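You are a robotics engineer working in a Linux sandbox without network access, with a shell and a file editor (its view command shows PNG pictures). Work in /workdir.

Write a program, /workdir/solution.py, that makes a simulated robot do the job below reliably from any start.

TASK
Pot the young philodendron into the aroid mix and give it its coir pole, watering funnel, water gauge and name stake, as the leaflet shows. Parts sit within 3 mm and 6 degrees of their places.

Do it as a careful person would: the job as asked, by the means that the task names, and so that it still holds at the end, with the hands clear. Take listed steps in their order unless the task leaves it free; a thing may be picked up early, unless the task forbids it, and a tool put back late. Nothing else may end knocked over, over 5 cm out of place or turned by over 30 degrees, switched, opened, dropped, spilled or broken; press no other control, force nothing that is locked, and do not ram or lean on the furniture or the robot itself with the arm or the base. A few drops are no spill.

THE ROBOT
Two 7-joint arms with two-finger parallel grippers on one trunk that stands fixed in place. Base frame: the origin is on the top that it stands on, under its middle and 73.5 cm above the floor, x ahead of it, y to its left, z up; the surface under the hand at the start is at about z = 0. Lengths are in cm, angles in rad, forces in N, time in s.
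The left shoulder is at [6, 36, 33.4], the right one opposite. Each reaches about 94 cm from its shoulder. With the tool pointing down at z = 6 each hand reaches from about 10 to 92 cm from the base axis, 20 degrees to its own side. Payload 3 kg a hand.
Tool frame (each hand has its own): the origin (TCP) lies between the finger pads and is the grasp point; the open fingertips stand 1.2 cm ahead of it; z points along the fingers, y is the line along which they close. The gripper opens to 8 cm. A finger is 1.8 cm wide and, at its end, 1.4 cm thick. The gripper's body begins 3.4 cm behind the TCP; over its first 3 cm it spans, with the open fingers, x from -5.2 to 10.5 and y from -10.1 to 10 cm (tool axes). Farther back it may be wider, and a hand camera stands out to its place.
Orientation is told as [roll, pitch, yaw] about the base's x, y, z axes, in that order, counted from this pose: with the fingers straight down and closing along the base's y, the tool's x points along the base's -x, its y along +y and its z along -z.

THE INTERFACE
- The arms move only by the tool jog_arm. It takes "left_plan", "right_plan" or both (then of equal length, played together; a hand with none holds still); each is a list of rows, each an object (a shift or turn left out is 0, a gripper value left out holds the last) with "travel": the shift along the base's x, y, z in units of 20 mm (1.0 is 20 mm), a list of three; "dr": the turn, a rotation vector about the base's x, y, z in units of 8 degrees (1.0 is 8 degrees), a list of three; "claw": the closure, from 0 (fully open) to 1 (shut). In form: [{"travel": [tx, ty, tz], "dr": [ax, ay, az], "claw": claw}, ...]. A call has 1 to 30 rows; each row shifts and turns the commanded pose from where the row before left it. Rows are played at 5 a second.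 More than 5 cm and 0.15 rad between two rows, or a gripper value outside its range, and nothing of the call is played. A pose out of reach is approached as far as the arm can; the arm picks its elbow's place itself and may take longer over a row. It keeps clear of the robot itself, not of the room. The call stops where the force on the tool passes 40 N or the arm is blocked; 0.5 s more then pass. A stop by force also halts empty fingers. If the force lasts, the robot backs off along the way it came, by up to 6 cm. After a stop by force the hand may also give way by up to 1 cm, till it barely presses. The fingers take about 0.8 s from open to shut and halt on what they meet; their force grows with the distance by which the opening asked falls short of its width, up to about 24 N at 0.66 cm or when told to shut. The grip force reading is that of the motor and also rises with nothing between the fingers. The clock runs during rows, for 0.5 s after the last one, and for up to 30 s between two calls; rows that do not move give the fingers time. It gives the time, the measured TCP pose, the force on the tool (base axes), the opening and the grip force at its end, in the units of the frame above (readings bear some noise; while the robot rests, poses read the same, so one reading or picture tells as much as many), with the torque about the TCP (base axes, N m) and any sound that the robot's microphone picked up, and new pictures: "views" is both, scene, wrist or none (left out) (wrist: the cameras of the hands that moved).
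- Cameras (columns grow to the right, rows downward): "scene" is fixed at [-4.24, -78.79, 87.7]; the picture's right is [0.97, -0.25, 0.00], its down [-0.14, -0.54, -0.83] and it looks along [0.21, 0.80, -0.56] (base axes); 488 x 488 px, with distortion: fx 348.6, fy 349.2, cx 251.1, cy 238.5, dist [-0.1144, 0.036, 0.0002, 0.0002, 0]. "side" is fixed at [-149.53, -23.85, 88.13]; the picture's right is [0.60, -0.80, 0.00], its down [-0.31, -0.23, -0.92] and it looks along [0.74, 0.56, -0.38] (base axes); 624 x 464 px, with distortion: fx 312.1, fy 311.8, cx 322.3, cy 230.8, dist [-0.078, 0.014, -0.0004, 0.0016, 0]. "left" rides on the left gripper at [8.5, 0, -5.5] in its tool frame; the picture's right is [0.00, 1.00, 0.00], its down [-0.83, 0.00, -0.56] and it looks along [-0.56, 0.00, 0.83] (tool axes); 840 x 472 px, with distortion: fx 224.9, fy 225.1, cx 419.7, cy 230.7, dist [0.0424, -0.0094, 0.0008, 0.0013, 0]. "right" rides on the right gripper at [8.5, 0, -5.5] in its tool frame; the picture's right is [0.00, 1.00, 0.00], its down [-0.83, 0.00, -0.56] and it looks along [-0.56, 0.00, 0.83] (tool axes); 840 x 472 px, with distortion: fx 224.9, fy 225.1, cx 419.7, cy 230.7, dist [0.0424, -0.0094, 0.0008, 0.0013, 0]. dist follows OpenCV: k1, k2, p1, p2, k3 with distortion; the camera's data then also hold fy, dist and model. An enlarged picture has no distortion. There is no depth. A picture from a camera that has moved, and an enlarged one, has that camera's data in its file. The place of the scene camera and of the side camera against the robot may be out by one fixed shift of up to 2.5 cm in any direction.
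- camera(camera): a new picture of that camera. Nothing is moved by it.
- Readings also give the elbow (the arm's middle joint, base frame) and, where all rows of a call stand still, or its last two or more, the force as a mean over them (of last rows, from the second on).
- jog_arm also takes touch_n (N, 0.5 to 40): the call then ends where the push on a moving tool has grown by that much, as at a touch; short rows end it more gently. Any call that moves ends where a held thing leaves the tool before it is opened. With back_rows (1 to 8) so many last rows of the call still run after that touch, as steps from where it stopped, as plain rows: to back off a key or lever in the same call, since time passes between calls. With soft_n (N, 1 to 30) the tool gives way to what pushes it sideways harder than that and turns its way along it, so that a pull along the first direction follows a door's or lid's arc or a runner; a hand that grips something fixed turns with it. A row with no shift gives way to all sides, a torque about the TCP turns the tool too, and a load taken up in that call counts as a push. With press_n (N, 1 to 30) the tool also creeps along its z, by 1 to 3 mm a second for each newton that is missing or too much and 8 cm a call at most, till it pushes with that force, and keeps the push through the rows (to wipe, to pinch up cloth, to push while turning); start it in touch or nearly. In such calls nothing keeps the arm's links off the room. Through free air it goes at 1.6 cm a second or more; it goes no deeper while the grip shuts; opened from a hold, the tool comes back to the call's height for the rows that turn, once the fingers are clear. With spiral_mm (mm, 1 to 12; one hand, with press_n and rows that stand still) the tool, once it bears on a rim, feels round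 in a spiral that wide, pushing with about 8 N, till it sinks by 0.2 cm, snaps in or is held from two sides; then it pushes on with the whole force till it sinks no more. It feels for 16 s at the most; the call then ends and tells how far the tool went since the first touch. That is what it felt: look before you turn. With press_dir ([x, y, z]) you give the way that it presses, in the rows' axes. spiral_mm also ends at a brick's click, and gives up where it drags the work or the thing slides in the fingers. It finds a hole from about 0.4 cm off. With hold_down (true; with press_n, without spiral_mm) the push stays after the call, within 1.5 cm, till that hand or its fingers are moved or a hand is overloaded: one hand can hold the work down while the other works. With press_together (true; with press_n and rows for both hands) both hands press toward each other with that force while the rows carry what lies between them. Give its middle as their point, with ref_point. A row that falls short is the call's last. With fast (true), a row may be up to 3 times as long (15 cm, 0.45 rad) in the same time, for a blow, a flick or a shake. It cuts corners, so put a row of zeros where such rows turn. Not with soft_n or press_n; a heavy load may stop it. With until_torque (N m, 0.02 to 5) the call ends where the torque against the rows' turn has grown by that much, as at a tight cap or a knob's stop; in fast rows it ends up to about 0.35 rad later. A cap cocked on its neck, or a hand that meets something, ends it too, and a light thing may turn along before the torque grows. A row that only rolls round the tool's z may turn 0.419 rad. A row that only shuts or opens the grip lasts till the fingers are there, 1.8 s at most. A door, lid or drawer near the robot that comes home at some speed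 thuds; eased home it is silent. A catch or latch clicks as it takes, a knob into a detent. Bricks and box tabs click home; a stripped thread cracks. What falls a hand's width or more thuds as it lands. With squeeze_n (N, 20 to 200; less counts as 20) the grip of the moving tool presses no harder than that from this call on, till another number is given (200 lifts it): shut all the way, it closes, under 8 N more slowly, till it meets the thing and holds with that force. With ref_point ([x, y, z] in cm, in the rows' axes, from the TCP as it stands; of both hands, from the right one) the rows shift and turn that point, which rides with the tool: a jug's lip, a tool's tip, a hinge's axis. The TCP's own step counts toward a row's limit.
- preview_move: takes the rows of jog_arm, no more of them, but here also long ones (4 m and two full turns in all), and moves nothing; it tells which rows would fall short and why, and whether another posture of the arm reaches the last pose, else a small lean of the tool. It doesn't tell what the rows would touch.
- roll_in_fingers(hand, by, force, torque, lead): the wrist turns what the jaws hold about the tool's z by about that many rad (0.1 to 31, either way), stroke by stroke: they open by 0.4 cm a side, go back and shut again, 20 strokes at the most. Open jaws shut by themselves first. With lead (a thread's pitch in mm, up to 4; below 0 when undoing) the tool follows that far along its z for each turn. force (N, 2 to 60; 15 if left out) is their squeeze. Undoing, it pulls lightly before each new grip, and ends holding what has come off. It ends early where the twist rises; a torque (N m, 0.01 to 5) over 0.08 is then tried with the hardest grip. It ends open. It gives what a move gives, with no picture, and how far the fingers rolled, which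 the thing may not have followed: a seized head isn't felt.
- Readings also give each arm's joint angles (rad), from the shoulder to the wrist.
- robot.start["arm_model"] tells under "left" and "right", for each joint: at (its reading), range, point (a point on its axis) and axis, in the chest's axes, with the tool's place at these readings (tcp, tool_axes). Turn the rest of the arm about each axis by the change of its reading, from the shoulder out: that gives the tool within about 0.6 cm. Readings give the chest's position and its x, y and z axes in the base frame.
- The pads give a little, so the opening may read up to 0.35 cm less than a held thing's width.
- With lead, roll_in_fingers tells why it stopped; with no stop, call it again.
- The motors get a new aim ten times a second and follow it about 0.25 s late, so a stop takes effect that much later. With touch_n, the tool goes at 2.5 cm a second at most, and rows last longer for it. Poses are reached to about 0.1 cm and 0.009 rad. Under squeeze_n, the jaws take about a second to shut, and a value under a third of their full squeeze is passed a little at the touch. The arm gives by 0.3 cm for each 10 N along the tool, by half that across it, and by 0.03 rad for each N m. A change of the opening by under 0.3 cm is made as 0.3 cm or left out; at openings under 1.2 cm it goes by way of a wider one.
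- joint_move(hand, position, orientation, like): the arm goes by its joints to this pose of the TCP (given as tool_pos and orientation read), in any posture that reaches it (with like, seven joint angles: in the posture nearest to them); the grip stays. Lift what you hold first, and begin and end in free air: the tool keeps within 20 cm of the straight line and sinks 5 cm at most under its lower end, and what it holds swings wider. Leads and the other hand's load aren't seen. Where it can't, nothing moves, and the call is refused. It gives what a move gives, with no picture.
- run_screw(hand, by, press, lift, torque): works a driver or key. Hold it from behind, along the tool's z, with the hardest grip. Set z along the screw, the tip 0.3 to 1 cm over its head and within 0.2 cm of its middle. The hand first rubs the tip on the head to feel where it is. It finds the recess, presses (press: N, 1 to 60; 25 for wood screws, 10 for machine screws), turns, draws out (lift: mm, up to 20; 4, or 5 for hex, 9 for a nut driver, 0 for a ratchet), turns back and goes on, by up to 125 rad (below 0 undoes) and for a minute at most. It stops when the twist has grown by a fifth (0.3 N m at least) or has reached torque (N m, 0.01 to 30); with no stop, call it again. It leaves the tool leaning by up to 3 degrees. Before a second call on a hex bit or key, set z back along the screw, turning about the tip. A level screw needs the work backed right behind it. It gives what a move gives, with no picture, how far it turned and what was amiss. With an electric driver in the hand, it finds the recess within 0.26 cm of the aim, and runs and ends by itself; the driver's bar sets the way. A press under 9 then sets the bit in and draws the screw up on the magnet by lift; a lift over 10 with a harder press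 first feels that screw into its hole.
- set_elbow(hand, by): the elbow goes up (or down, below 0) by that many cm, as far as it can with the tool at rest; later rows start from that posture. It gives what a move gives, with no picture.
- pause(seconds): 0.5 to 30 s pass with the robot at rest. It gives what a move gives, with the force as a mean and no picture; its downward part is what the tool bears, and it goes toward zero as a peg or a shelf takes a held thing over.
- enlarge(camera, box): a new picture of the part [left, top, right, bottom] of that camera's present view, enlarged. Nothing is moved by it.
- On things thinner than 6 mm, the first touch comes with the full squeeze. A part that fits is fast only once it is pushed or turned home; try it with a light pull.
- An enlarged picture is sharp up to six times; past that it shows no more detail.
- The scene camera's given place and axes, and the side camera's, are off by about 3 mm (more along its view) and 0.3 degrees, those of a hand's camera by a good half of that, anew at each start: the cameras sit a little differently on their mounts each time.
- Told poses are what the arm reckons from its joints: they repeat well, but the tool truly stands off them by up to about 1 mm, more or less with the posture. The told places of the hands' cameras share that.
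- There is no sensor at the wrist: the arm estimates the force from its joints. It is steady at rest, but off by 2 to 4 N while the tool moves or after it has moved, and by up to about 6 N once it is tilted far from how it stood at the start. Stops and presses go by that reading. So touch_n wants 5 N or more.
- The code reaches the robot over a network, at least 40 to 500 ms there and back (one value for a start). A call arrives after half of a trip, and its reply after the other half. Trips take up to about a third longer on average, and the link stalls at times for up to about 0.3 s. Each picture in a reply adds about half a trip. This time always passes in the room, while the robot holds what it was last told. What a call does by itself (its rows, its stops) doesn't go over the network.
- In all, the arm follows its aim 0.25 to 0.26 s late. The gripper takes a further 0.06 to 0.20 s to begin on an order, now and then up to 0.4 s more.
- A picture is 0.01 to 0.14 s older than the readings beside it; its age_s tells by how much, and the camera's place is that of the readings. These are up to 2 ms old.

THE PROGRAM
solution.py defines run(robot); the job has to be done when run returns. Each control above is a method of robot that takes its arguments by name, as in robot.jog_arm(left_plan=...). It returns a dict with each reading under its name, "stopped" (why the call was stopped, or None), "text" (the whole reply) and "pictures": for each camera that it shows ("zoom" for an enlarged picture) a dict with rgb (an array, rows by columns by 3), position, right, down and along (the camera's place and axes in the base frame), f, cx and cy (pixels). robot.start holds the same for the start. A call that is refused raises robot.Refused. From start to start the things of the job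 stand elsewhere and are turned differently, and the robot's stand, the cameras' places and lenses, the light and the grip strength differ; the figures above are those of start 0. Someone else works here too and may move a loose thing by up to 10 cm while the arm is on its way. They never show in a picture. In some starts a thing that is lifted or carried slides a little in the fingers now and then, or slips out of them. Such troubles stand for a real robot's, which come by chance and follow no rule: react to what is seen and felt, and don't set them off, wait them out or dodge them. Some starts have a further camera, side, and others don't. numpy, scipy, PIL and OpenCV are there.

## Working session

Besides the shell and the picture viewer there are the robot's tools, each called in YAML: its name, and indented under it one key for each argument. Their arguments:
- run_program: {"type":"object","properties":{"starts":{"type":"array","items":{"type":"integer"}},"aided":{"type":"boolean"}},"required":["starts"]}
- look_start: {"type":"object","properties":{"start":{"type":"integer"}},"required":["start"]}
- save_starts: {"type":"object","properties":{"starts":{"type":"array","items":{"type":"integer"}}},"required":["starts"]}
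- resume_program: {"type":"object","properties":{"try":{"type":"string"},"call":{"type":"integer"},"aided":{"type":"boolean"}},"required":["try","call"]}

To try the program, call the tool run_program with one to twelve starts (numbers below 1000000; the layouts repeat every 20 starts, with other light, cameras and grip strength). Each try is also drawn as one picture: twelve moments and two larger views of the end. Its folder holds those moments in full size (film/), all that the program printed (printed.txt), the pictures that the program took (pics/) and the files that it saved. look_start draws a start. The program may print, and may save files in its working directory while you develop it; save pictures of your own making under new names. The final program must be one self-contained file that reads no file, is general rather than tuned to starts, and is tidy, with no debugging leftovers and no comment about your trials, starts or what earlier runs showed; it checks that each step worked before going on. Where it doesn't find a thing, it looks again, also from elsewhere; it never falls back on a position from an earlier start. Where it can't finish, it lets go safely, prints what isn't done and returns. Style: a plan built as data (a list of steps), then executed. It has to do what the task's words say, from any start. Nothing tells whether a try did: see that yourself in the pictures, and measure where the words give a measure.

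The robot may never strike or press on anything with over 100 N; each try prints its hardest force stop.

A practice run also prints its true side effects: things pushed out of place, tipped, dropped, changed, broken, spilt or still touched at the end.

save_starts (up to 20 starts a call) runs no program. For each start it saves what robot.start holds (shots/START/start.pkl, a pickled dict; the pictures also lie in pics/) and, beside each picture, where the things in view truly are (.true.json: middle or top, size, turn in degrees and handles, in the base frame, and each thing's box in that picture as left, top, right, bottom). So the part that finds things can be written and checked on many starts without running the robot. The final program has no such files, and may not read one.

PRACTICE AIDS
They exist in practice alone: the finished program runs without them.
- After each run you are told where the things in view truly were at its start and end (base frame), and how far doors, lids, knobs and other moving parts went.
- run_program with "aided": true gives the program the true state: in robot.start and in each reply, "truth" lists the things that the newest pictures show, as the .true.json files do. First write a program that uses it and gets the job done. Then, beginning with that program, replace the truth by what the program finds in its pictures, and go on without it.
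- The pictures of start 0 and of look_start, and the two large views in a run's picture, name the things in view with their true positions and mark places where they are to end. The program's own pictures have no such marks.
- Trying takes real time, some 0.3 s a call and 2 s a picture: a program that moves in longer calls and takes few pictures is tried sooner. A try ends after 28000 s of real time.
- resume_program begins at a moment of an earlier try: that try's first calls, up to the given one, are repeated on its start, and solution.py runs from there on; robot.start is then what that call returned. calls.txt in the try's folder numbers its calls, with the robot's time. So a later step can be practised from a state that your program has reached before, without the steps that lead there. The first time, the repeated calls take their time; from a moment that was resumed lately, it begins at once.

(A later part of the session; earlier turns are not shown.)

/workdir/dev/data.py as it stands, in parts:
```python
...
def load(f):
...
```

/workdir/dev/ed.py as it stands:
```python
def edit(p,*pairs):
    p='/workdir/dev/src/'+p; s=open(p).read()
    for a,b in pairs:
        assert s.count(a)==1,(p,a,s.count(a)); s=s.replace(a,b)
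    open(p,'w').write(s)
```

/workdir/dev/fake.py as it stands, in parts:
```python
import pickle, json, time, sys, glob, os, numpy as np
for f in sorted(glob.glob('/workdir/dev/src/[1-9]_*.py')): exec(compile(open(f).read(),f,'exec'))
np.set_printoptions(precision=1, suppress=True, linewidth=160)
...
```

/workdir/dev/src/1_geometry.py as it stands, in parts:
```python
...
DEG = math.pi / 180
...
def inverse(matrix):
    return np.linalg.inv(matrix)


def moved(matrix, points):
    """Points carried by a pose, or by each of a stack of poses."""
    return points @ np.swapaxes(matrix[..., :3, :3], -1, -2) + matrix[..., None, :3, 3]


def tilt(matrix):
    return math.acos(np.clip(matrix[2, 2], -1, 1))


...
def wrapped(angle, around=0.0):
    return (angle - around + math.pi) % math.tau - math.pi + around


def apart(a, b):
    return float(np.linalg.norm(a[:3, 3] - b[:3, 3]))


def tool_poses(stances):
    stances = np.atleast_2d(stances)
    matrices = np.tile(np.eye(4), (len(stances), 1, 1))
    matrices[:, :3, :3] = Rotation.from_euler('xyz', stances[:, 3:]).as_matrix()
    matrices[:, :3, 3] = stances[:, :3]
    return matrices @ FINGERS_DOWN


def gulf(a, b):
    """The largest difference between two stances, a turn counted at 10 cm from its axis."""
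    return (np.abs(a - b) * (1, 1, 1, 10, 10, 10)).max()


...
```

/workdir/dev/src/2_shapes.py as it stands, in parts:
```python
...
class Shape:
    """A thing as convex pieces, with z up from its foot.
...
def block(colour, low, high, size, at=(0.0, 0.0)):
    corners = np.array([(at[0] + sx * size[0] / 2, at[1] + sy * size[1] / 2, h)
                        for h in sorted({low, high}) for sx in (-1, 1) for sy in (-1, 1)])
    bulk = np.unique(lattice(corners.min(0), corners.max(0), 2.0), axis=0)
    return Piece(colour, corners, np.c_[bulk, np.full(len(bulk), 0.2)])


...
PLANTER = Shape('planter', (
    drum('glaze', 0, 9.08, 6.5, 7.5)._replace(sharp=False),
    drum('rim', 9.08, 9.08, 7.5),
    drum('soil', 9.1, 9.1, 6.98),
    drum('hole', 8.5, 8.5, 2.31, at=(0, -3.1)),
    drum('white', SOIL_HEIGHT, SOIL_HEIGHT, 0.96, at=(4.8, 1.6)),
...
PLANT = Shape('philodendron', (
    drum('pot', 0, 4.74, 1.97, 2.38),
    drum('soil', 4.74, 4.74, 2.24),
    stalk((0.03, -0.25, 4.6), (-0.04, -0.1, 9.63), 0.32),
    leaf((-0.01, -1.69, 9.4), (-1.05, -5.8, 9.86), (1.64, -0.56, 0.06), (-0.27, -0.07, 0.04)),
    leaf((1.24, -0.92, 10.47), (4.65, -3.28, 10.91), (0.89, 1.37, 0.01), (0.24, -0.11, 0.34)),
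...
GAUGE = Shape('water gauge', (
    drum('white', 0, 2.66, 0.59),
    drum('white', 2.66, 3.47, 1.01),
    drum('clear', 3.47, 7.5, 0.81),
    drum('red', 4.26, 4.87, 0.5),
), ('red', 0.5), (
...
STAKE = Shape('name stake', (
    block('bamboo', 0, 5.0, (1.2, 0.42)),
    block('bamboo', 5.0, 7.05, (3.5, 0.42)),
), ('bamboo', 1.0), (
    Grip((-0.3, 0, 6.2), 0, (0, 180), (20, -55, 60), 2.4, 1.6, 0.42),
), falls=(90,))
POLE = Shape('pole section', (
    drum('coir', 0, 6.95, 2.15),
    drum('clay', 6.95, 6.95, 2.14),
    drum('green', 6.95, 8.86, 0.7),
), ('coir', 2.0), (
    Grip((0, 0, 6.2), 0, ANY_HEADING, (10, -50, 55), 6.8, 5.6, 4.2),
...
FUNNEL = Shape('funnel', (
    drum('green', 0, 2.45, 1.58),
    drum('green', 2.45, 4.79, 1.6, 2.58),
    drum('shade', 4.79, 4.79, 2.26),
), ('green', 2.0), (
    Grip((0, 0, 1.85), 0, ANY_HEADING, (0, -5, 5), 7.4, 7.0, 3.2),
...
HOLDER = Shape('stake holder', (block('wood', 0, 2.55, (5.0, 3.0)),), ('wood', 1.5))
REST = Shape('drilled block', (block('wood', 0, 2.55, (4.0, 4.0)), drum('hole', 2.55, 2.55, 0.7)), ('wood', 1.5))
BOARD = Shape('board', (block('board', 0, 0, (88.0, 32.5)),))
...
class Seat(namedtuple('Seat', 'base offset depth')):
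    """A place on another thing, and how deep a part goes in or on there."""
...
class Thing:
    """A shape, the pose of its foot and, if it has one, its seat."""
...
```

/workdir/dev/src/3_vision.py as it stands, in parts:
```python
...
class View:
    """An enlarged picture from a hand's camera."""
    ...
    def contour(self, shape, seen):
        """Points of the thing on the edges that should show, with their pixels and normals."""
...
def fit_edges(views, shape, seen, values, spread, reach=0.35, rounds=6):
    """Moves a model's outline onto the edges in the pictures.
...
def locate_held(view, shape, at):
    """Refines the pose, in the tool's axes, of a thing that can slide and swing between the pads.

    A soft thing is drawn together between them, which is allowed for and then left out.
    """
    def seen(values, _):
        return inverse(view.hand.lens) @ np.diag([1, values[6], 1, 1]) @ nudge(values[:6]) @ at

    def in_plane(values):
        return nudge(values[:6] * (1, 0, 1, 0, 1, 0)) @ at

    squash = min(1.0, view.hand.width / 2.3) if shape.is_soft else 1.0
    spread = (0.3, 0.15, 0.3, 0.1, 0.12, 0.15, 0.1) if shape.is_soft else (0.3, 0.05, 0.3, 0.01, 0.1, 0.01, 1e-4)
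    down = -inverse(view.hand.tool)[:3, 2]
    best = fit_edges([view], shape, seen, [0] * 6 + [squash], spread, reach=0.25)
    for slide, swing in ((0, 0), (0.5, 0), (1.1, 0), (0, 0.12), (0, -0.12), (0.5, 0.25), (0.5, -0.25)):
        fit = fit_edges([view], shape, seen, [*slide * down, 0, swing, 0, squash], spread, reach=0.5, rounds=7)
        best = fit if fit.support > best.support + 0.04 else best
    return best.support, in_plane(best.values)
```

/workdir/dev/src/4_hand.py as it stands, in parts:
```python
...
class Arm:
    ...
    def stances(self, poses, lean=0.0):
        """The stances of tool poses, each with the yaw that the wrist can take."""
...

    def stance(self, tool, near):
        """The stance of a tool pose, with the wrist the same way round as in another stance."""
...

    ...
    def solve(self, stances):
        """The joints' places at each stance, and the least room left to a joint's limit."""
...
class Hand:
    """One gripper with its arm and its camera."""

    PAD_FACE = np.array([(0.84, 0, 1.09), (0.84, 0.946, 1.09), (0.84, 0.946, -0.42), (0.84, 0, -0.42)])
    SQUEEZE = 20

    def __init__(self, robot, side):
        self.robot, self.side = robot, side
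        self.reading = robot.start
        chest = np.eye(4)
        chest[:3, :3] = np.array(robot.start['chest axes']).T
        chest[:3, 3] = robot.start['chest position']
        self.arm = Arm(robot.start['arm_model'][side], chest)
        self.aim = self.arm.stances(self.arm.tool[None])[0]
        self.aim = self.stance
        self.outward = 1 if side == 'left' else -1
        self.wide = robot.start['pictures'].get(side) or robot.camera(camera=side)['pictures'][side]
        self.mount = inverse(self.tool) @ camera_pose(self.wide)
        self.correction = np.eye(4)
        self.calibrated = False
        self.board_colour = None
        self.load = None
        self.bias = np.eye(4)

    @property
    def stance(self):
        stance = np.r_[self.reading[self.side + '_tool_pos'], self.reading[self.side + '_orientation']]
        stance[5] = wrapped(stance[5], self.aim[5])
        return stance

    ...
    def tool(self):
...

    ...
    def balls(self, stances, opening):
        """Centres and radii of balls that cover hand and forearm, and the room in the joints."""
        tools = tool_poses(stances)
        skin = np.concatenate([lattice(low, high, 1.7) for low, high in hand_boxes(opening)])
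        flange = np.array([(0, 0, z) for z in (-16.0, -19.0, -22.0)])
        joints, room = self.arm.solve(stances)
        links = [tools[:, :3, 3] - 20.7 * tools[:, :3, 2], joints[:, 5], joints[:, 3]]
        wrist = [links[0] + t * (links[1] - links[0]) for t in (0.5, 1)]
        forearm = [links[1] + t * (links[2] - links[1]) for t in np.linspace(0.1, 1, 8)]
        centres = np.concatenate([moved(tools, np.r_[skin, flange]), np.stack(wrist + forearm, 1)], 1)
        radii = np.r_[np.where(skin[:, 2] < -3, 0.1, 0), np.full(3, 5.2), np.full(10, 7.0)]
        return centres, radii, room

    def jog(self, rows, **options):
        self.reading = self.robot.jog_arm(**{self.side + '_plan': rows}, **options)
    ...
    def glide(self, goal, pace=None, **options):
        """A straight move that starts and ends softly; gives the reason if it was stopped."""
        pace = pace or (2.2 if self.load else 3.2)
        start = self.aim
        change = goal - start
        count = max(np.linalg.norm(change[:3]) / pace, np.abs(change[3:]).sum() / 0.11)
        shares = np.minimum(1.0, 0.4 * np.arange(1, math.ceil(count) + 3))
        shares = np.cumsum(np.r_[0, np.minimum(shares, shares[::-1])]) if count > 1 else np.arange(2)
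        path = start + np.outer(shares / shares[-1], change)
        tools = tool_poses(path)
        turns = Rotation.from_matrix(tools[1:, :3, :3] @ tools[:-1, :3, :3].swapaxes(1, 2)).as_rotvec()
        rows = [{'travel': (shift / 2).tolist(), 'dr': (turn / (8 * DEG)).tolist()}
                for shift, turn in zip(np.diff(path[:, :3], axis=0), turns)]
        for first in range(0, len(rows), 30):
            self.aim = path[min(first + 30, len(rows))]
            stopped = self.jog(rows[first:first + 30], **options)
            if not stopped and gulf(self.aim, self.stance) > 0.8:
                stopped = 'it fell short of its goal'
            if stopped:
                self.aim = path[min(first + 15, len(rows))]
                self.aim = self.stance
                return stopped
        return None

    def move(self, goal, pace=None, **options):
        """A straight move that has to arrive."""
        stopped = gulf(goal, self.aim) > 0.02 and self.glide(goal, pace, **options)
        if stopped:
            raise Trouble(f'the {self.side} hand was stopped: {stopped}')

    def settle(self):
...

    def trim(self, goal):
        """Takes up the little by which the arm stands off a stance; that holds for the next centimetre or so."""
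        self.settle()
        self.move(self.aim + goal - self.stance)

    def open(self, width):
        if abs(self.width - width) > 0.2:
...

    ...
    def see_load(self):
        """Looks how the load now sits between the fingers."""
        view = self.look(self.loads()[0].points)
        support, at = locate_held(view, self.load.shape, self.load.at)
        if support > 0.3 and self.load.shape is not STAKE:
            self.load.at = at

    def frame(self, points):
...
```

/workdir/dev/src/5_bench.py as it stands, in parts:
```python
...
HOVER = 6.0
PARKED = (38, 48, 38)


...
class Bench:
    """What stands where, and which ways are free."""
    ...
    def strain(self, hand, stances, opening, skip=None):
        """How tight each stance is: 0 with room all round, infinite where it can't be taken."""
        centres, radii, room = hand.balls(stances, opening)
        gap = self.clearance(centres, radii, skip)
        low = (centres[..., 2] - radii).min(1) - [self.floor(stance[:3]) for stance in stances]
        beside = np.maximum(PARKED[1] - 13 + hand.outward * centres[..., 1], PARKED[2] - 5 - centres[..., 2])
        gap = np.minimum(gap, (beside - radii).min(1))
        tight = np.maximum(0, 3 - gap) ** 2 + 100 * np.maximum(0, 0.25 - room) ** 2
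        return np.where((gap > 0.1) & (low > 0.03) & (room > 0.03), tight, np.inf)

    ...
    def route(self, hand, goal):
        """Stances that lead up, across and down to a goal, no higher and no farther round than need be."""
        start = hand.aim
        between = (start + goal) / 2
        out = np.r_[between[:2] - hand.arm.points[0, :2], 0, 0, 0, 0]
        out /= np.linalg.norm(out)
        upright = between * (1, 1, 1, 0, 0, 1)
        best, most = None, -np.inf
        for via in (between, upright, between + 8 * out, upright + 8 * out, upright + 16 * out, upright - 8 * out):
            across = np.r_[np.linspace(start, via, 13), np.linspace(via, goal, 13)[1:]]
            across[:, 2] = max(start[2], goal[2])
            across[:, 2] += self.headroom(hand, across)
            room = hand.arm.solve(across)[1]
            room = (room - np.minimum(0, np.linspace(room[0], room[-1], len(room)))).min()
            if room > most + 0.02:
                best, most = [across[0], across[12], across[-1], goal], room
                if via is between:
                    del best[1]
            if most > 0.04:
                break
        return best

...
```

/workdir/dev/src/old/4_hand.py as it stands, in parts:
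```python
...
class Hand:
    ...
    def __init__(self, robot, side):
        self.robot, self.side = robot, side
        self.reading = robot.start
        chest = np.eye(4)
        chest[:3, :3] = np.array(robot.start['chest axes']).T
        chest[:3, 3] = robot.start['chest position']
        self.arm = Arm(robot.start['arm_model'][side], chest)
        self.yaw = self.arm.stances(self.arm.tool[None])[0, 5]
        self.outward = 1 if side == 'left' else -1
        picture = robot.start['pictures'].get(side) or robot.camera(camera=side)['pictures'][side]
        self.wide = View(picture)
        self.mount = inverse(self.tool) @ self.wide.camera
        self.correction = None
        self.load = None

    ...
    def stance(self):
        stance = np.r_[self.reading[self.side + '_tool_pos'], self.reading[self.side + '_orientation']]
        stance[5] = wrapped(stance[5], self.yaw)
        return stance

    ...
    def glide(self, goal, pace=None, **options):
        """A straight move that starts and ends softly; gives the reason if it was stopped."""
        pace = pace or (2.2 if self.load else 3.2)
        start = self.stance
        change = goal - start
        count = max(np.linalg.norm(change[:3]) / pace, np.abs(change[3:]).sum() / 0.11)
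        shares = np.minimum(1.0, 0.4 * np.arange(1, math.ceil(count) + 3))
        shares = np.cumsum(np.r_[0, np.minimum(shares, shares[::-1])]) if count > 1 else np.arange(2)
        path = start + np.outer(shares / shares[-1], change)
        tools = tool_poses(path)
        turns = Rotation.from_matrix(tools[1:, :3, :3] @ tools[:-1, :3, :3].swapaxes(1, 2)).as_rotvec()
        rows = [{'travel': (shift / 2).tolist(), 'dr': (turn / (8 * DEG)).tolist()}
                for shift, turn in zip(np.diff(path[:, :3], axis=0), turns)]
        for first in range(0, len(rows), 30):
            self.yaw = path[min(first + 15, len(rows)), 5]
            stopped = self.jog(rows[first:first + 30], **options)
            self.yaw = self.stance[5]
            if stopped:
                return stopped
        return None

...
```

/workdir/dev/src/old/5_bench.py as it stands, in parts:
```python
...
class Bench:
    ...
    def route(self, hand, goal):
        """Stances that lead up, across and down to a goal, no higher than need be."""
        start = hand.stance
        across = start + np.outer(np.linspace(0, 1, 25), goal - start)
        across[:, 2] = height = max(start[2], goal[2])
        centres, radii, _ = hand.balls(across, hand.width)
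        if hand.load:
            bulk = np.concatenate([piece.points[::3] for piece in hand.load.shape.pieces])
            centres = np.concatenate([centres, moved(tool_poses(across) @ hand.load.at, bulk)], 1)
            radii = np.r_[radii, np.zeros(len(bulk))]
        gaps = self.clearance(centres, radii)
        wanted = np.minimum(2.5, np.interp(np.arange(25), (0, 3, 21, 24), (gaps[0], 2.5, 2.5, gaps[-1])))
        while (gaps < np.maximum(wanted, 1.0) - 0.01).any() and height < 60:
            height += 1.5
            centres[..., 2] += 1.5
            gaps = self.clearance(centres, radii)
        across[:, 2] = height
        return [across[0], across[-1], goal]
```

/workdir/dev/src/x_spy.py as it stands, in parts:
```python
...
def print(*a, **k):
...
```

View /workdir/view/a.png

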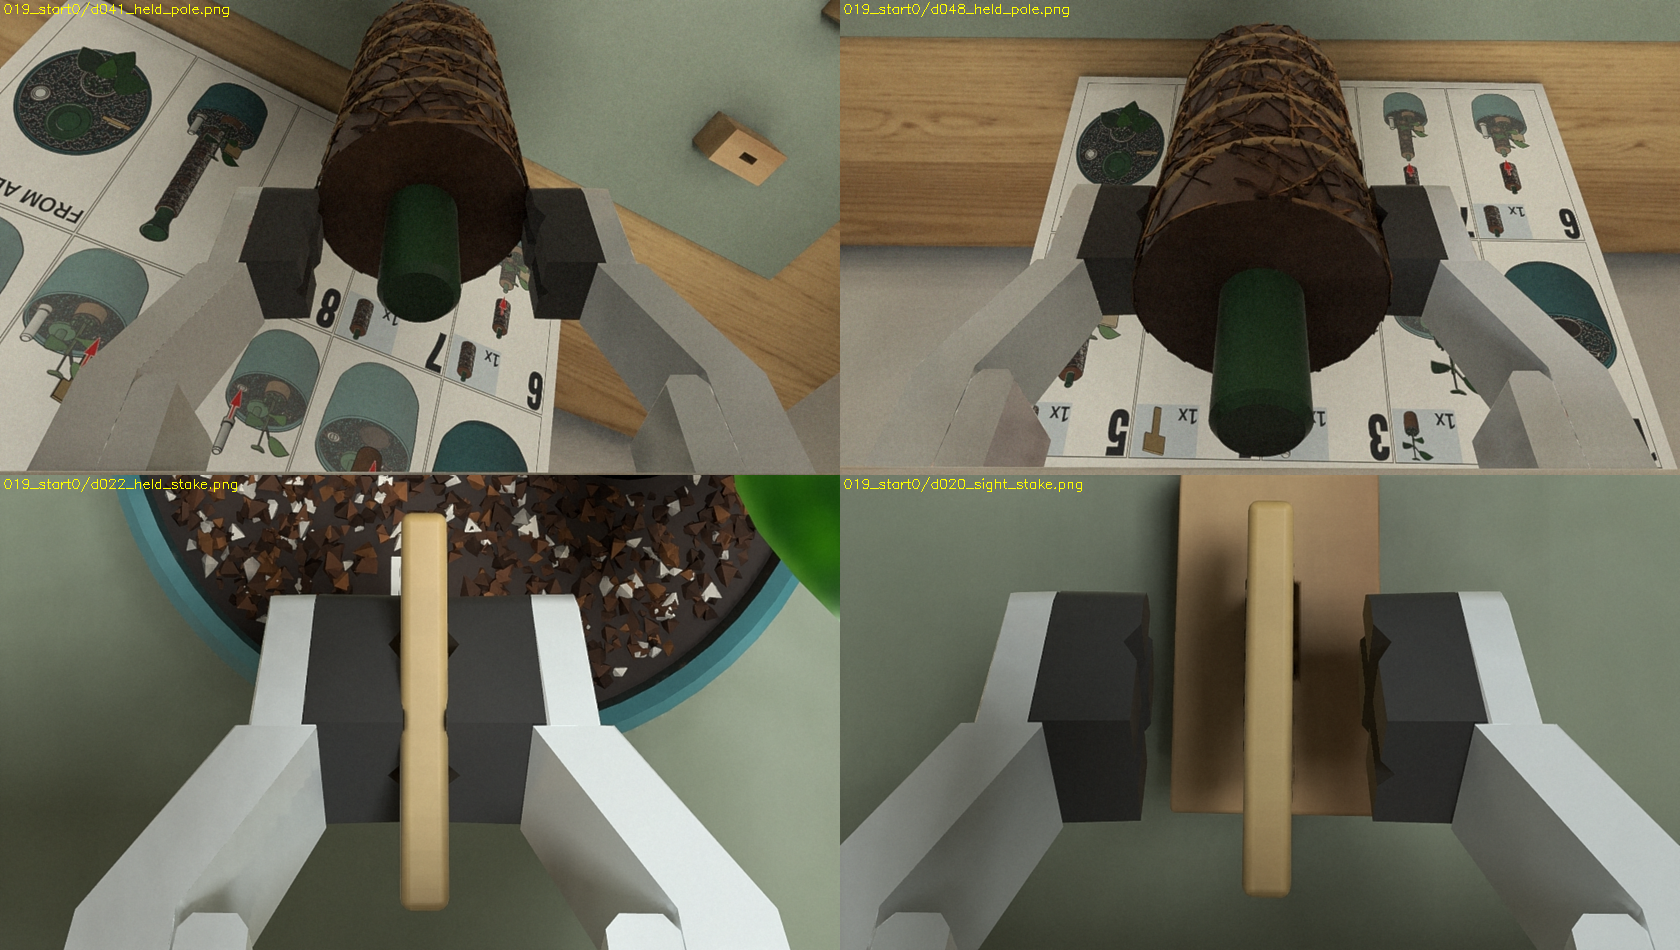

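```bash
cd /workdir; cat > dev/t_stakeface.py <<'E'
import pickle,glob,cv2,numpy as np
tiles=[]
for f in sorted(glob.glob('runs/019_start[1456]/d*.pkl'))+sorted(glob.glob('runs/017_start2/d*.pkl')):
    d=pickle.load(open(f,'rb')); m=d['meta']
    t=[t for t in d['truth'] if 'stake' in t['name']]
    if not t: continue
    c=np.array(t[0]['centre'])+(0,0,2); v=c-m['position']
    z=v@m['along']; 
    if z<3: continue
    u=np.array([v@m['right']/z*m['f']+m['cx'],v@m['down']/z*m['f']+m['cy']])
    side=v[0]/np.linalg.norm(v)
    im=cv2.imread(f[:-4]+'.png'); r=int(3*m['f']/z)
    if abs(side)>0.3 and (u>r).all() and u[0]<840-r and u[1]<472-r:
        tiles.append((side,r,cv2.resize(im[int(u[1])-r:int(u[1])+r,int(u[0])-r:int(u[0])+r],(260,260)),f))
a=sorted([t for t in tiles if t[0]>0],key=lambda t:-t[0]*t[1])[:5]; b=sorted([t for t in tiles if t[0]<0],key=lambda t:t[0]*t[1])[:5]
print([(round(t[0],2),t[3]) for t in a+b])
rows=[np.hstack([t[2] for t in r]+[np.zeros((260,260,3),np.uint8)]*(5-len(r))) for r in (a,b)]
cv2.imwrite('view/a.png',np.vstack(rows))
E
python dev/t_stakeface.py; python - <<'E'
import pickle
d=pickle.load(open('/workdir/runs/019_start0/d022_held_stake.pkl','rb'))
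for t in d['truth']: print(t)
E
```

```text
[(np.float64(0.58), 'runs/019_start5/d006_sight_philodendron.pkl'), (np.float64(0.65), 'runs/019_start1/d006_sight_philodendron.pkl')]
{'name': 'young philodendron', 'centre': [30.1, 3.8, 14.1], 'size': [10.1, 8.1, 15.2], 'yaw': -90.0, 'tilt': 0, 'foot_top_z': [6.5, 21.7]}
{'name': 'coir pole section', 'centre': [36.5, -17.2, 5.4], 'size': [4.2, 4.2, 9.0], 'yaw': 131.0, 'tilt': 0, 'foot_top_z': [0.9, 9.9]}
{'name': 'coir pole section', 'centre': [48.5, -24.5, 5.4], 'size': [4.2, 4.2, 9.0], 'yaw': 71.0, 'tilt': 0, 'foot_top_z': [0.9, 9.9]}
{'name': 'coir pole section', 'centre': [49.0, -4.8, 5.4], 'size': [4.2, 4.2, 9.0], 'yaw': -92.0, 'tilt': 0, 'foot_top_z': [0.9, 9.9]}
{'name': 'watering funnel', 'centre': [38.8, -30.0, 3.3], 'size': [5.2, 5.2, 4.8], 'yaw': -170.0, 'tilt': 0, 'foot_top_z': [0.9, 5.7]}
{'name': 'water gauge', 'centre': [36.5, -1.3, 10.6], 'size': [2.0, 2.0, 7.8], 'yaw': -156.0, 'tilt': 0, 'foot_top_z': [6.7, 14.5]}
{'name': 'bamboo name stake', 'centre': [36.1, 8.4, 15.6], 'size': [3.6, 0.4, 7.1], 'yaw': -90.0, 'tilt': 0, 'foot_top_z': [12.0, 19.1]}
{'name': 'glazed planter', 'centre': [35.0, 3.5, 6.4], 'size': [15.0, 15.0, 11.0], 'yaw': -90.0, 'tilt': 0, 'foot_top_z': [0.9, 11.9]}
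{'name': 'work board', 'centre': [36.2, 3.5, 1.8], 'size': [88.0, 32.5, 3.5], 'yaw': -90.0, 'tilt': 0, 'foot_top_z': [0.0, 3.5]}
{'name': 'leaflet', 'centre': [66.2, 7.3, 13.3], 'size': [42.0, 19.3, 26.5], 'yaw': -91.0, 'tilt': 0, 'foot_top_z': [0.0, 26.5]}
{'name': 'work board', 'centre': [21.4, 3.5, -13.0], 'size': [88.0, 32.5, 0.9], 'yaw': -90.0, 'tilt': 0, 'foot_top_z': [-13.5, -12.6]}
```

View /workdir/view/a.png

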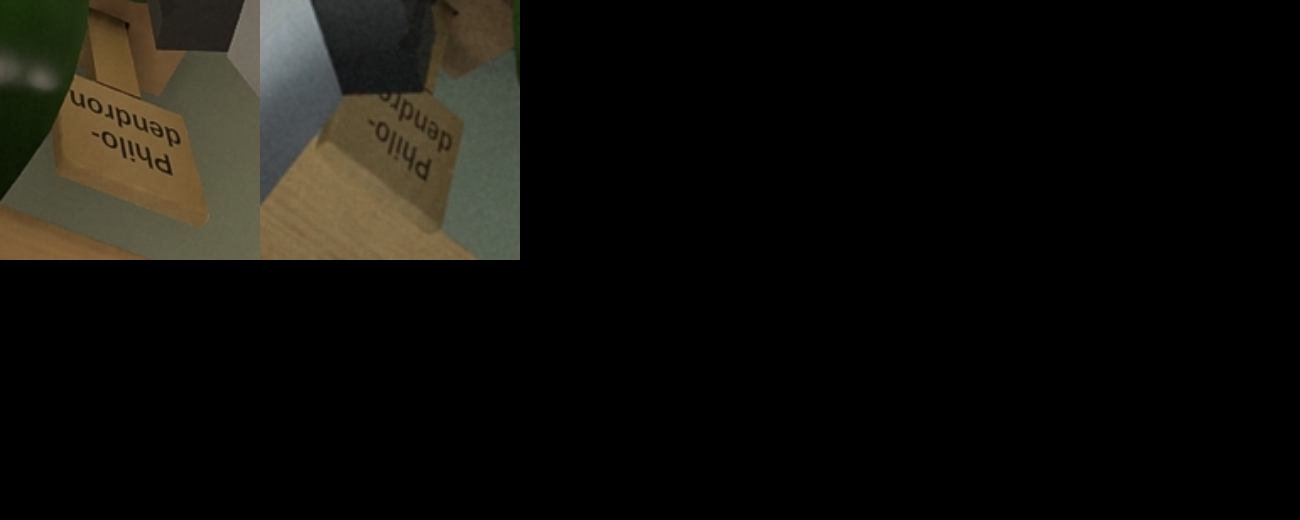

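```bash
cd /workdir; mkdir -p dev/src/old/v19; cp dev/src/*.py dev/src/old/v19/; cat > /tmp/e1.py <<'E'
exec(open('dev/ed.py').read())
edit('4_hand.py',
("""        self.aim = self.arm.stances(self.arm.tool[None])[0]
        self.aim = self.stance
""","""        self.yaw = self.arm.stances(self.arm.tool[None])[0, 5]
"""),
("""        self.load = None
        self.bias = np.eye(4)
""","""        self.load = None
"""),
("wrapped(stance[5], self.aim[5])","wrapped(stance[5], self.yaw)"),
('''    SQUEEZE = 20
''','''    SQUEEZE = 20
    FARTHEST_ACROSS = 42
'''),
('''and the room in the joints."""''','''and the room in the joints and to the other hand."""'''),
("""        return centres, radii, room

    def jog""","""        across = (radii - self.outward * centres[..., 1]).max(1)
        return centres, radii, np.minimum(room, (self.FARTHEST_ACROSS - across) / 20)

    def jog"""),
("start = self.aim\n","start = self.stance\n"),
("""            self.aim = path[min(first + 30, len(rows))]
            stopped = self.jog(rows[first:first + 30], **options)
            if not stopped and gulf(self.aim, self.stance) > 0.8:
                stopped = 'it fell short of its goal'
            if stopped:
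                self.aim = path[min(first + 15, len(rows))]
                self.aim = self.stance
                return stopped
        return None
""","""            stopped = self.jog(rows[first:first + 30], **options)
            self.yaw = path[min(first + 15, len(rows)), 5]
            self.yaw = self.stance[5]
            if stopped:
                return stopped
        return 'it fell short of its goal' if gulf(goal, self.stance) > 0.8 else None
"""),
("gulf(goal, self.aim) > 0.02","gulf(goal, self.stance) > 0.03"),
('''    def trim(self, goal):
        """Takes up the little by which the arm stands off a stance; that holds for the next centimetre or so."""
        self.settle()
        self.move(self.aim + goal - self.stance)

''',''),
('''        support, at = locate_held(view, self.load.shape, self.load.at)
        if support > 0.3 and self.load.shape is not STAKE:
            self.load.at = at
''','''        support, at = locate_held(view, self.load.shape, self.load.at)
        if support > 0.3 and apart(at, self.load.at) > self.load.shape.blur:
            self.load.at = at
'''),
)
edit('3_vision.py',
("""    for slide, swing in ((0, 0), (0.5, 0), (1.1, 0), (0, 0.12), (0, -0.12), (0.5, 0.25), (0.5, -0.25)):
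        fit = fit_edges([view], shape, seen, [*slide * down, 0, swing, 0, squash], spread, reach=0.5, rounds=7)
        best = fit if fit.support > best.support + 0.04 else best
    return best.support, in_plane(best.values)
""","""    slid = [(slide, 0) for slide in (0, 0.5, 1, 1.5, 2, 2.5)]
    swung = [(slide, swing) for slide, size in ((0, 0.12), (0.5, 0.25), (1.5, 0.15)) for swing in (size, -size)]
    for slide, swing in slid + swung:
        fit = fit_edges([view], shape, seen, [*slide * down, 0, swing, 0, squash], spread, reach=0.5, rounds=7)
        if fit.support > best.support + 0.04:
            best = fit_edges([view], shape, seen, fit.values, spread, reach=0.25)
    return best.support, in_plane(best.values)
"""))
edit('5_bench.py',
("PARKED = (38, 48, 38)\n",""),
("""        beside = np.maximum(PARKED[1] - 13 + hand.outward * centres[..., 1], PARKED[2] - 5 - centres[..., 2])
        gap = np.minimum(gap, (beside - radii).min(1))
""",""),
("start = hand.aim","start = hand.stance"),
("room = hand.arm.solve(across)[1]","room = hand.balls(across, hand.width)[2]"),
)
E
python /tmp/e1.py; cat dev/data.py | head -60; cat dev/t_sight.py | head -40
```

```text
import pickle, glob, sys, os, time, numpy as np
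SRC='/workdir/dev/src/'
for f in ('1_geometry','2_shapes','3_vision','4_hand'): exec(compile(open(f'{SRC}{f}.py').read(),f,'exec'))
np.set_printoptions(precision=3,suppress=True,linewidth=200)
NAMES = {'planter': ('planter', (0, 0, 5.5)), 'philodendron': ('philodendron', (-0.33, -1.83, 7.6)),
         'water gauge': ('gauge', (0, 0, 3.9)), 'name stake': ('stake', (0, 0, 3.55)),
         'pole section': ('pole', (0, 0, 4.5)), 'funnel': ('funnel', (0, 0, 2.4))}
class H:
    lens=property(lambda h: h.mount@h.correction)
_H={}
CAL=pickle.load(open('/workdir/dev/cal.pkl','rb')) if os.path.exists('/workdir/dev/cal.pkl') else {}
def hand_of(run, side):
    if (run,side) not in _H:
        h=H(); h.side=side; h.mount=None; h.correction=np.eye(4); h.white=None
        if (run,side) in CAL: h.correction=nudge(CAL[run,side]['mount']); h.board_colour=CAL[run,side].get('white')
        _H[run,side]=h
    return _H[run,side]
def load(f):
    f=f[:-4]; d=pickle.load(open(f+'.pkl','rb')); pic=dict(d['meta']); pic['rgb']=cv2.imread(f+'.png')[...,::-1]
    side=d['side']; run=f.split('/')[-2]; h=hand_of(run,side); r=d['reading']
    h.width=r[side+'_gripper_width']; tool=tool_poses(np.r_[r[side+'_tool_pos'],r[side+'_orientation']])[0]
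    if h.mount is None:
        t=34.2*DEG; h.mount=np.eye(4); h.mount[:3,:3]=[[0,-math.cos(t),-math.sin(t)],[1,0,0],[0,-math.sin(t),math.cos(t)]]
        h.mount[:3,3]=(8.5,0,-5.5) if side=='left' else (8.52,0,-5.34)
    h.tool=tool; v=View(pic,h); v.truth=d['truth']; v.name='/'.join(f.split('/')[-2:]); v.tool=v.told@inverse(h.mount); v.width=h.width; v.run=run; v.side=side; v.pic=pic
    return v
def true(v, shape):
    key,c=NAMES[shape.name]; out=[]
    for t in v.truth:
        if key in t['name']:
            at=pose(*t['centre'],yaw=t['yaw']*DEG*(not shape.is_round))@pose(*(-np.array(c)))
            if t['tilt']<3 and abs(at[2,3]-0.9)<0.11: at[2,3]=0.9
            out.append((at,t))
    return out
def files(pat, runs='*'): return [f for f in sorted(glob.glob(f'/workdir/runs/{runs}/d[0-9]*_{pat}.pkl')) if 'dist' not in pickle.load(open(f,'rb'))['meta']]
def overlay(v, shape, seen, gain=None, reach=4):
    im=v.rgb[...,::-1]*(gain or 110/max(20,v.rgb.mean())); im=np.clip(im,0,255).astype(np.uint8).copy()
    im[v.hidden>0]=im[v.hidden>0]*0.6+(60,0,0)
    pts,px,n,_=v.contour(shape,seen)
    for p in px: cv2.circle(im,tuple(np.round(p*16).astype(int)),14,(0,255,255),-1,cv2.LINE_AA,4)
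    cv2.putText(im,v.name,(3,14),0,0.5,(255,255,0),1)
    return im
def sheet(ims, cols=2, scale=1.0, out='/workdir/view/a.png'):
    ims=[cv2.resize(i,None,fx=scale,fy=scale,interpolation=cv2.INTER_AREA) for i in ims]
    h=max(i.shape[0] for i in ims); w=max(i.shape[1] for i in ims); M=np.zeros(((len(ims)+cols-1)//cols*h,cols*w,3),np.uint8)
    for k,i in enumerate(ims): M[k//cols*h:k//cols*h+i.shape[0],k%cols*w:k%cols*w+i.shape[1]]=i
    cv2.imwrite(out,M)
exec(open('/workdir/dev/data.py').read())
from collections import defaultdict
R=defaultdict(list); rng=np.random.default_rng(0)
for S,key in ((PLANT,'philodendron'),(GAUGE,'gauge'),(STAKE,'stake'),(POLE,'pole'),(FUNNEL,'funnel')):
  for stage in ('hover','around'):
    for f in files(f'{stage}_{key}'):
        if (f.split('/')[-2],'left') not in CAL: continue
        v=load(f); T=[a for a,u in true(v,S) if u['tilt']<3 and a[2,3]<2]
        if not T: continue
        a=min(T,key=lambda a:apart(a,v.tool))
        if np.hypot(*(a-v.tool)[:2,3])>1.8+(S is PLANT): continue
        shape=S.above(2.15) if S is STAKE else S
        for off in (0.3,2.0,3.5,6):
            t=rng.uniform(0,6.3); g=pose(off*math.cos(t),off*math.sin(t))@a
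            sc,at=v.match(shape,g,1.0)
            su,at=locate([v],shape,at,[.4,.4,.03,1e-4,1e-4,1e-4 if S.is_round else .1])
            e=apart(at,a)
            R[key,stage,'ok' if e<.35 else 'bad',off<1].append((sc,su,sc*su,e))
for k in sorted(R): print(k,len(R[k]),np.percentile(R[k],[0,50,100],axis=0).T.round(2).tolist())
```

```bash
cd /workdir; cat > dev/d2.py <<'E'
import pickle, glob, sys, os, time, numpy as np
for f in sorted(glob.glob('/workdir/dev/src/[1-9]_*.py')): exec(compile(open(f).read(),f,'exec'))
np.set_printoptions(precision=2,suppress=True,linewidth=200)
NAMES = {'planter': ('planter', (0, 0, 5.5)), 'philodendron': ('philodendron', (-0.33, -1.83, 7.6)),
         'water gauge': ('gauge', (0, 0, 3.9)), 'name stake': ('stake', (0, 0, 3.55)),
         'pole section': ('pole', (0, 0, 4.5)), 'funnel': ('funnel', (0, 0, 2.4))}
SH={s.name:s for s in (PLANTER,PLANT,GAUGE,STAKE,POLE,FUNNEL,HOLDER,REST,BOARD)}
class H:
    lens=property(lambda h: h.mount@h.correction)
def load(f):
    f=f[:-4]; d=pickle.load(open(f+'.pkl','rb')); pic=dict(d['meta']); pic['rgb']=cv2.imread(f+'.png')[...,::-1]
    side=d['side']; r=d['reading']; h=H(); h.__dict__.update(d['hand']); h.side=side
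    h.width=r[side+'_gripper_width']; h.tool=tool_poses(np.r_[r[side+'_tool_pos'],r[side+'_orientation']])[0]
    v=View(pic,h); v.truth=d['truth']; v.name='/'.join(f.split('/')[-2:]); v.d=d
    return v
def bench_of(v):
    b=Bench(); L=v.d['bench']
    b.planter=Thing(PLANTER,L[0][1]); b.board=Thing(BOARD,L[-1][1])
    for n,at,depth,fit in L[1:-1]:
        t=Thing(SH[n],at,Seat(b.planter,np.eye(4),depth) if depth else None); (b.fitted if fit else b.loose).append(t)
    return b
def err(v,shape,at):
    key,c=NAMES[shape.name]; centre=moved(at,np.array([c]))[0]
    found=[t for t in v.truth if key in t['name']]
    if not found: return np.full(3,np.nan),None
    t=min(found,key=lambda t:np.linalg.norm(centre-t['centre'])); return centre-t['centre'],t
def files(pat, runs='*'): return sorted(glob.glob(f'/workdir/runs/{runs}/d[0-9]*_{pat}.pkl'))
def overlay(v, things, gain=None):
    im=v.rgb[...,::-1]*(gain or 110/max(20,v.rgb.mean())); im=np.clip(im,0,255).astype(np.uint8).copy()
    im[v.hidden>0]=im[v.hidden>0]*0.6+(60,0,0)
    for shape,at in things:
        pts,px,n,_=v.contour(shape,inverse(v.camera)@at)
        for p in px: cv2.circle(im,tuple(np.round(p*16).astype(int)),14,(0,255,255),-1,cv2.LINE_AA,4)
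    cv2.putText(im,v.name,(3,14),0,0.5,(255,255,0),1)
    return im
def sheet(ims, cols=2, scale=1.0, out='/workdir/view/a.png'):
    ims=[cv2.resize(i,None,fx=scale,fy=scale,interpolation=cv2.INTER_AREA) for i in ims]
    h=max(i.shape[0] for i in ims); w=max(i.shape[1] for i in ims); M=np.zeros(((len(ims)+cols-1)//cols*h,cols*w,3),np.uint8)
    for k,i in enumerate(ims): M[k//cols*h:k//cols*h+i.shape[0],k%cols*w:k%cols*w+i.shape[1]]=i
    cv2.imwrite(out,M)
E
cat > dev/t_held.py <<'E'
exec(open('/workdir/dev/d2.py').read())
V=[load(f) for f in files('held_stake','01[789]_*')]
for w,top in ((3.5,7.05),(3.4,7.05),(3.4,7.0),(3.5,7.0),(3.5,7.1),(3.4,7.1),(3.3,7.05)):
    S=Shape('name stake',(block('bamboo',0,5,(1.2,.42)),block('bamboo',5,top,(w,.42))))
    R=[]
    for v in V:
        at=v.hand.load[1]; su,a=locate_held(v,S,at); d=inverse(at)@a
        R.append((su,d[0,3],d[2,3],math.degrees(math.asin(d[0,2])),*(moved(d,np.array([[0,0,7.]]))[0]-(0,0,7))[[0,2]]))
    print(w,top,np.mean(R,0),np.std(R,0))
v=load('/workdir/runs/019_start0/d041_held_pole.pkl'); t=time.time(); su,a=locate_held(v,POLE,v.hand.load[1]); print(su,err(v,POLE,v.hand.tool@a),tilt(v.hand.tool@a)/DEG,time.time()-t)
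E
python dev/t_held.py
```

```text
3.5 7.05 [ 0.77  0.11  0.1  -0.75  0.02  0.1 ] [0.03 0.03 0.03 0.22 0.03 0.03]
3.4 7.05 [ 0.82  0.25  0.27 -1.89  0.02  0.27] [0.02 0.12 0.04 1.13 0.04 0.04]
3.4 7.0 [ 0.82  0.27  0.32 -2.03  0.02  0.31] [0.03 0.13 0.04 1.23 0.04 0.04]
3.5 7.0 [ 0.77  0.14  0.13 -1.02  0.01  0.13] [0.02 0.06 0.03 0.45 0.03 0.03]
3.5 7.1 [ 0.78  0.05  0.09 -0.07  0.05  0.09] [0.03 0.08 0.02 0.68 0.03 0.02]
3.4 7.1 [ 0.83  0.24  0.23 -1.69  0.03  0.22] [0.02 0.11 0.04 0.99 0.03 0.04]
3.3 7.05 [ 0.81  0.54  0.44 -4.48 -0.    0.41] [0.03 0.24 0.08 2.22 0.04 0.08]
0.5572828382354187 (array([-0.02,  0.01, -0.04]), {'name': 'coir pole section', 'centre': [41.4, 5.2, 24.0], 'size': [4.2, 4.2, 9.0], 'yaw': 130.0, 'tilt': 2, 'foot_top_z': [19.5, 28.6]}) 1.1321824219218464 0.7135410308837891
```

```bash
cd /workdir; sed -i 's/for w,top in .*/for w,top,th in ((3.55,7.05,.42),(3.56,7.1,.42),(3.6,7.05,.42),(3.55,7.05,.40),(3.5,7.05,.40),(3.55,7.1,.40)):/; s/(w,.42))))/(w,th))))/; s/print(w,top,/print(w,top,th,/' dev/t_held.py; python dev/t_held.py; grep -h "SIGHT stake" runs/01[79]_*/log.txt | cut -c1-120
```

```text
3.55 7.05 0.42 [ 0.75  0.08  0.09 -0.27  0.05  0.08] [0.02 0.23 0.05 1.91 0.04 0.04]
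3.56 7.1 0.42 [ 0.74  0.22  0.03 -1.5   0.04  0.03] [0.03 0.15 0.05 1.01 0.03 0.05]
3.6 7.05 0.42 [ 0.71  0.13  0.1  -0.49  0.07  0.09] [0.03 0.38 0.14 3.21 0.05 0.12]
3.55 7.05 0.4 [ 0.59  0.14  0.17 -0.59  0.07  0.15] [0.05 0.44 0.15 3.76 0.03 0.13]
3.5 7.05 0.4 [ 0.62  0.06  0.16 -0.02  0.06  0.16] [0.02 0.07 0.02 0.55 0.03 0.02]
3.55 7.1 0.4 [ 0.63  0.14  0.28 -0.06  0.13  0.26] [0.05 0.45 0.16 3.81 0.06 0.15]
0.5572828382354187 (array([-0.02,  0.01, -0.04]), {'name': 'coir pole section', 'centre': [41.4, 5.2, 24.0], 'size': [4.2, 4.2, 9.0], 'yaw': 130.0, 'tilt': 2, 'foot_top_z': [19.5, 28.6]}) 1.1321824219218464 0.8034405708312988
[84 p18] SIGHT stake True [43.18 28.41  1.29] err [ 0.08 -0.09 -0.06] tilt 0.0/2 yaw -89.9/-90.0
[87 p19] SIGHT stake True [43.17 28.45  1.29] err [ 0.07 -0.05 -0.06] tilt 0.0/2 yaw -89.2/-90.0
[90 p20] SIGHT stake True [43.17 28.42  1.29] err [ 0.07 -0.08 -0.06] tilt 0.0/2 yaw -90.5/-90.0
[151 p31] SIGHT stake True [35.96  3.3   6.52] err [-0.07  0.03 -0.03] tilt 3.0/2 yaw -90.0/-90.0
[90 p18] SIGHT stake True [43.31 33.4   1.29] err [ 0.21 -0.1  -0.06] tilt 0.0/2 yaw -89.9/-90.0
[93 p19] SIGHT stake True [43.32 33.56  1.29] err [ 0.22  0.06 -0.06] tilt 0.0/2 yaw -89.2/-90.0
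[96 p20] SIGHT stake True [43.29 33.46  1.29] err [ 0.19 -0.04 -0.06] tilt 0.0/2 yaw -90.2/-90.0
[152 p25] SIGHT stake True [36.36  8.02  6.47] err [ 0.11 -0.13 -0.08] tilt 1.3/0 yaw -89.9/-90.0
[89 p18] SIGHT stake True [43.08 18.49  1.29] err [-0.02 -0.01 -0.06] tilt 0.0/2 yaw -89.8/-90.0
[92 p19] SIGHT stake True [43.08 18.46  1.29] err [-0.02 -0.04 -0.06] tilt 0.0/2 yaw -89.6/-90.0
[95 p20] SIGHT stake True [43.09 18.45  1.29] err [-0.01 -0.05 -0.06] tilt 0.0/2 yaw -89.5/-90.0
[113 p23] SIGHT stake True [36.02 -6.65  6.6 ] err [-0.06  0.11  0.05] tilt 0.8/0 yaw -90.2/-90.0
[89 p18] SIGHT stake True [43.28 28.41  1.29] err [ 0.18 -0.09 -0.06] tilt 0.0/2 yaw -89.9/-90.0
[92 p19] SIGHT stake True [43.25 28.5   1.29] err [ 0.15 -0.   -0.06] tilt 0.0/2 yaw -89.5/-90.0
[95 p20] SIGHT stake True [43.27 28.48  1.29] err [ 0.17 -0.02 -0.06] tilt 0.0/2 yaw -90.3/-90.0
[114 p23] SIGHT stake True [36.24  3.1   6.51] err [ 0.08 -0.1  -0.04] tilt 1.0/0 yaw -90.0/-90.0
[90 p18] SIGHT stake True [38.22 33.45  1.3 ] err [ 0.12 -0.05 -0.05] tilt 0.0/2 yaw -89.7/-90.0
[93 p19] SIGHT stake True [38.24 33.47  1.29] err [ 0.14 -0.03 -0.06] tilt 0.0/2 yaw -89.5/-90.0
[96 p20] SIGHT stake True [38.19 33.44  1.3 ] err [ 0.09 -0.06 -0.05] tilt 0.0/2 yaw -90.3/-90.0
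[115 p23] SIGHT stake True [31.25  8.17  6.6 ] err [ 0.04 -0.11  0.04] tilt 1.9/1 yaw -90.0/-90.0
[102 p20] SIGHT stake True [43.21 33.4   1.29] err [ 0.11 -0.1  -0.06] tilt 0.0/2 yaw -90.1/-90.0
[105 p21] SIGHT stake True [43.2  33.41  1.29] err [ 0.1  -0.09 -0.06] tilt 0.0/2 yaw -90.1/-90.0
[108 p22] SIGHT stake True [43.18 33.44  1.3 ] err [ 0.08 -0.06 -0.05] tilt 0.0/2 yaw -89.9/-90.0
[135 p25] SIGHT stake True [36.02  8.29  6.59] err [-0.12  0.05  0.04] tilt 1.3/0 yaw -91.2/-91.0
```

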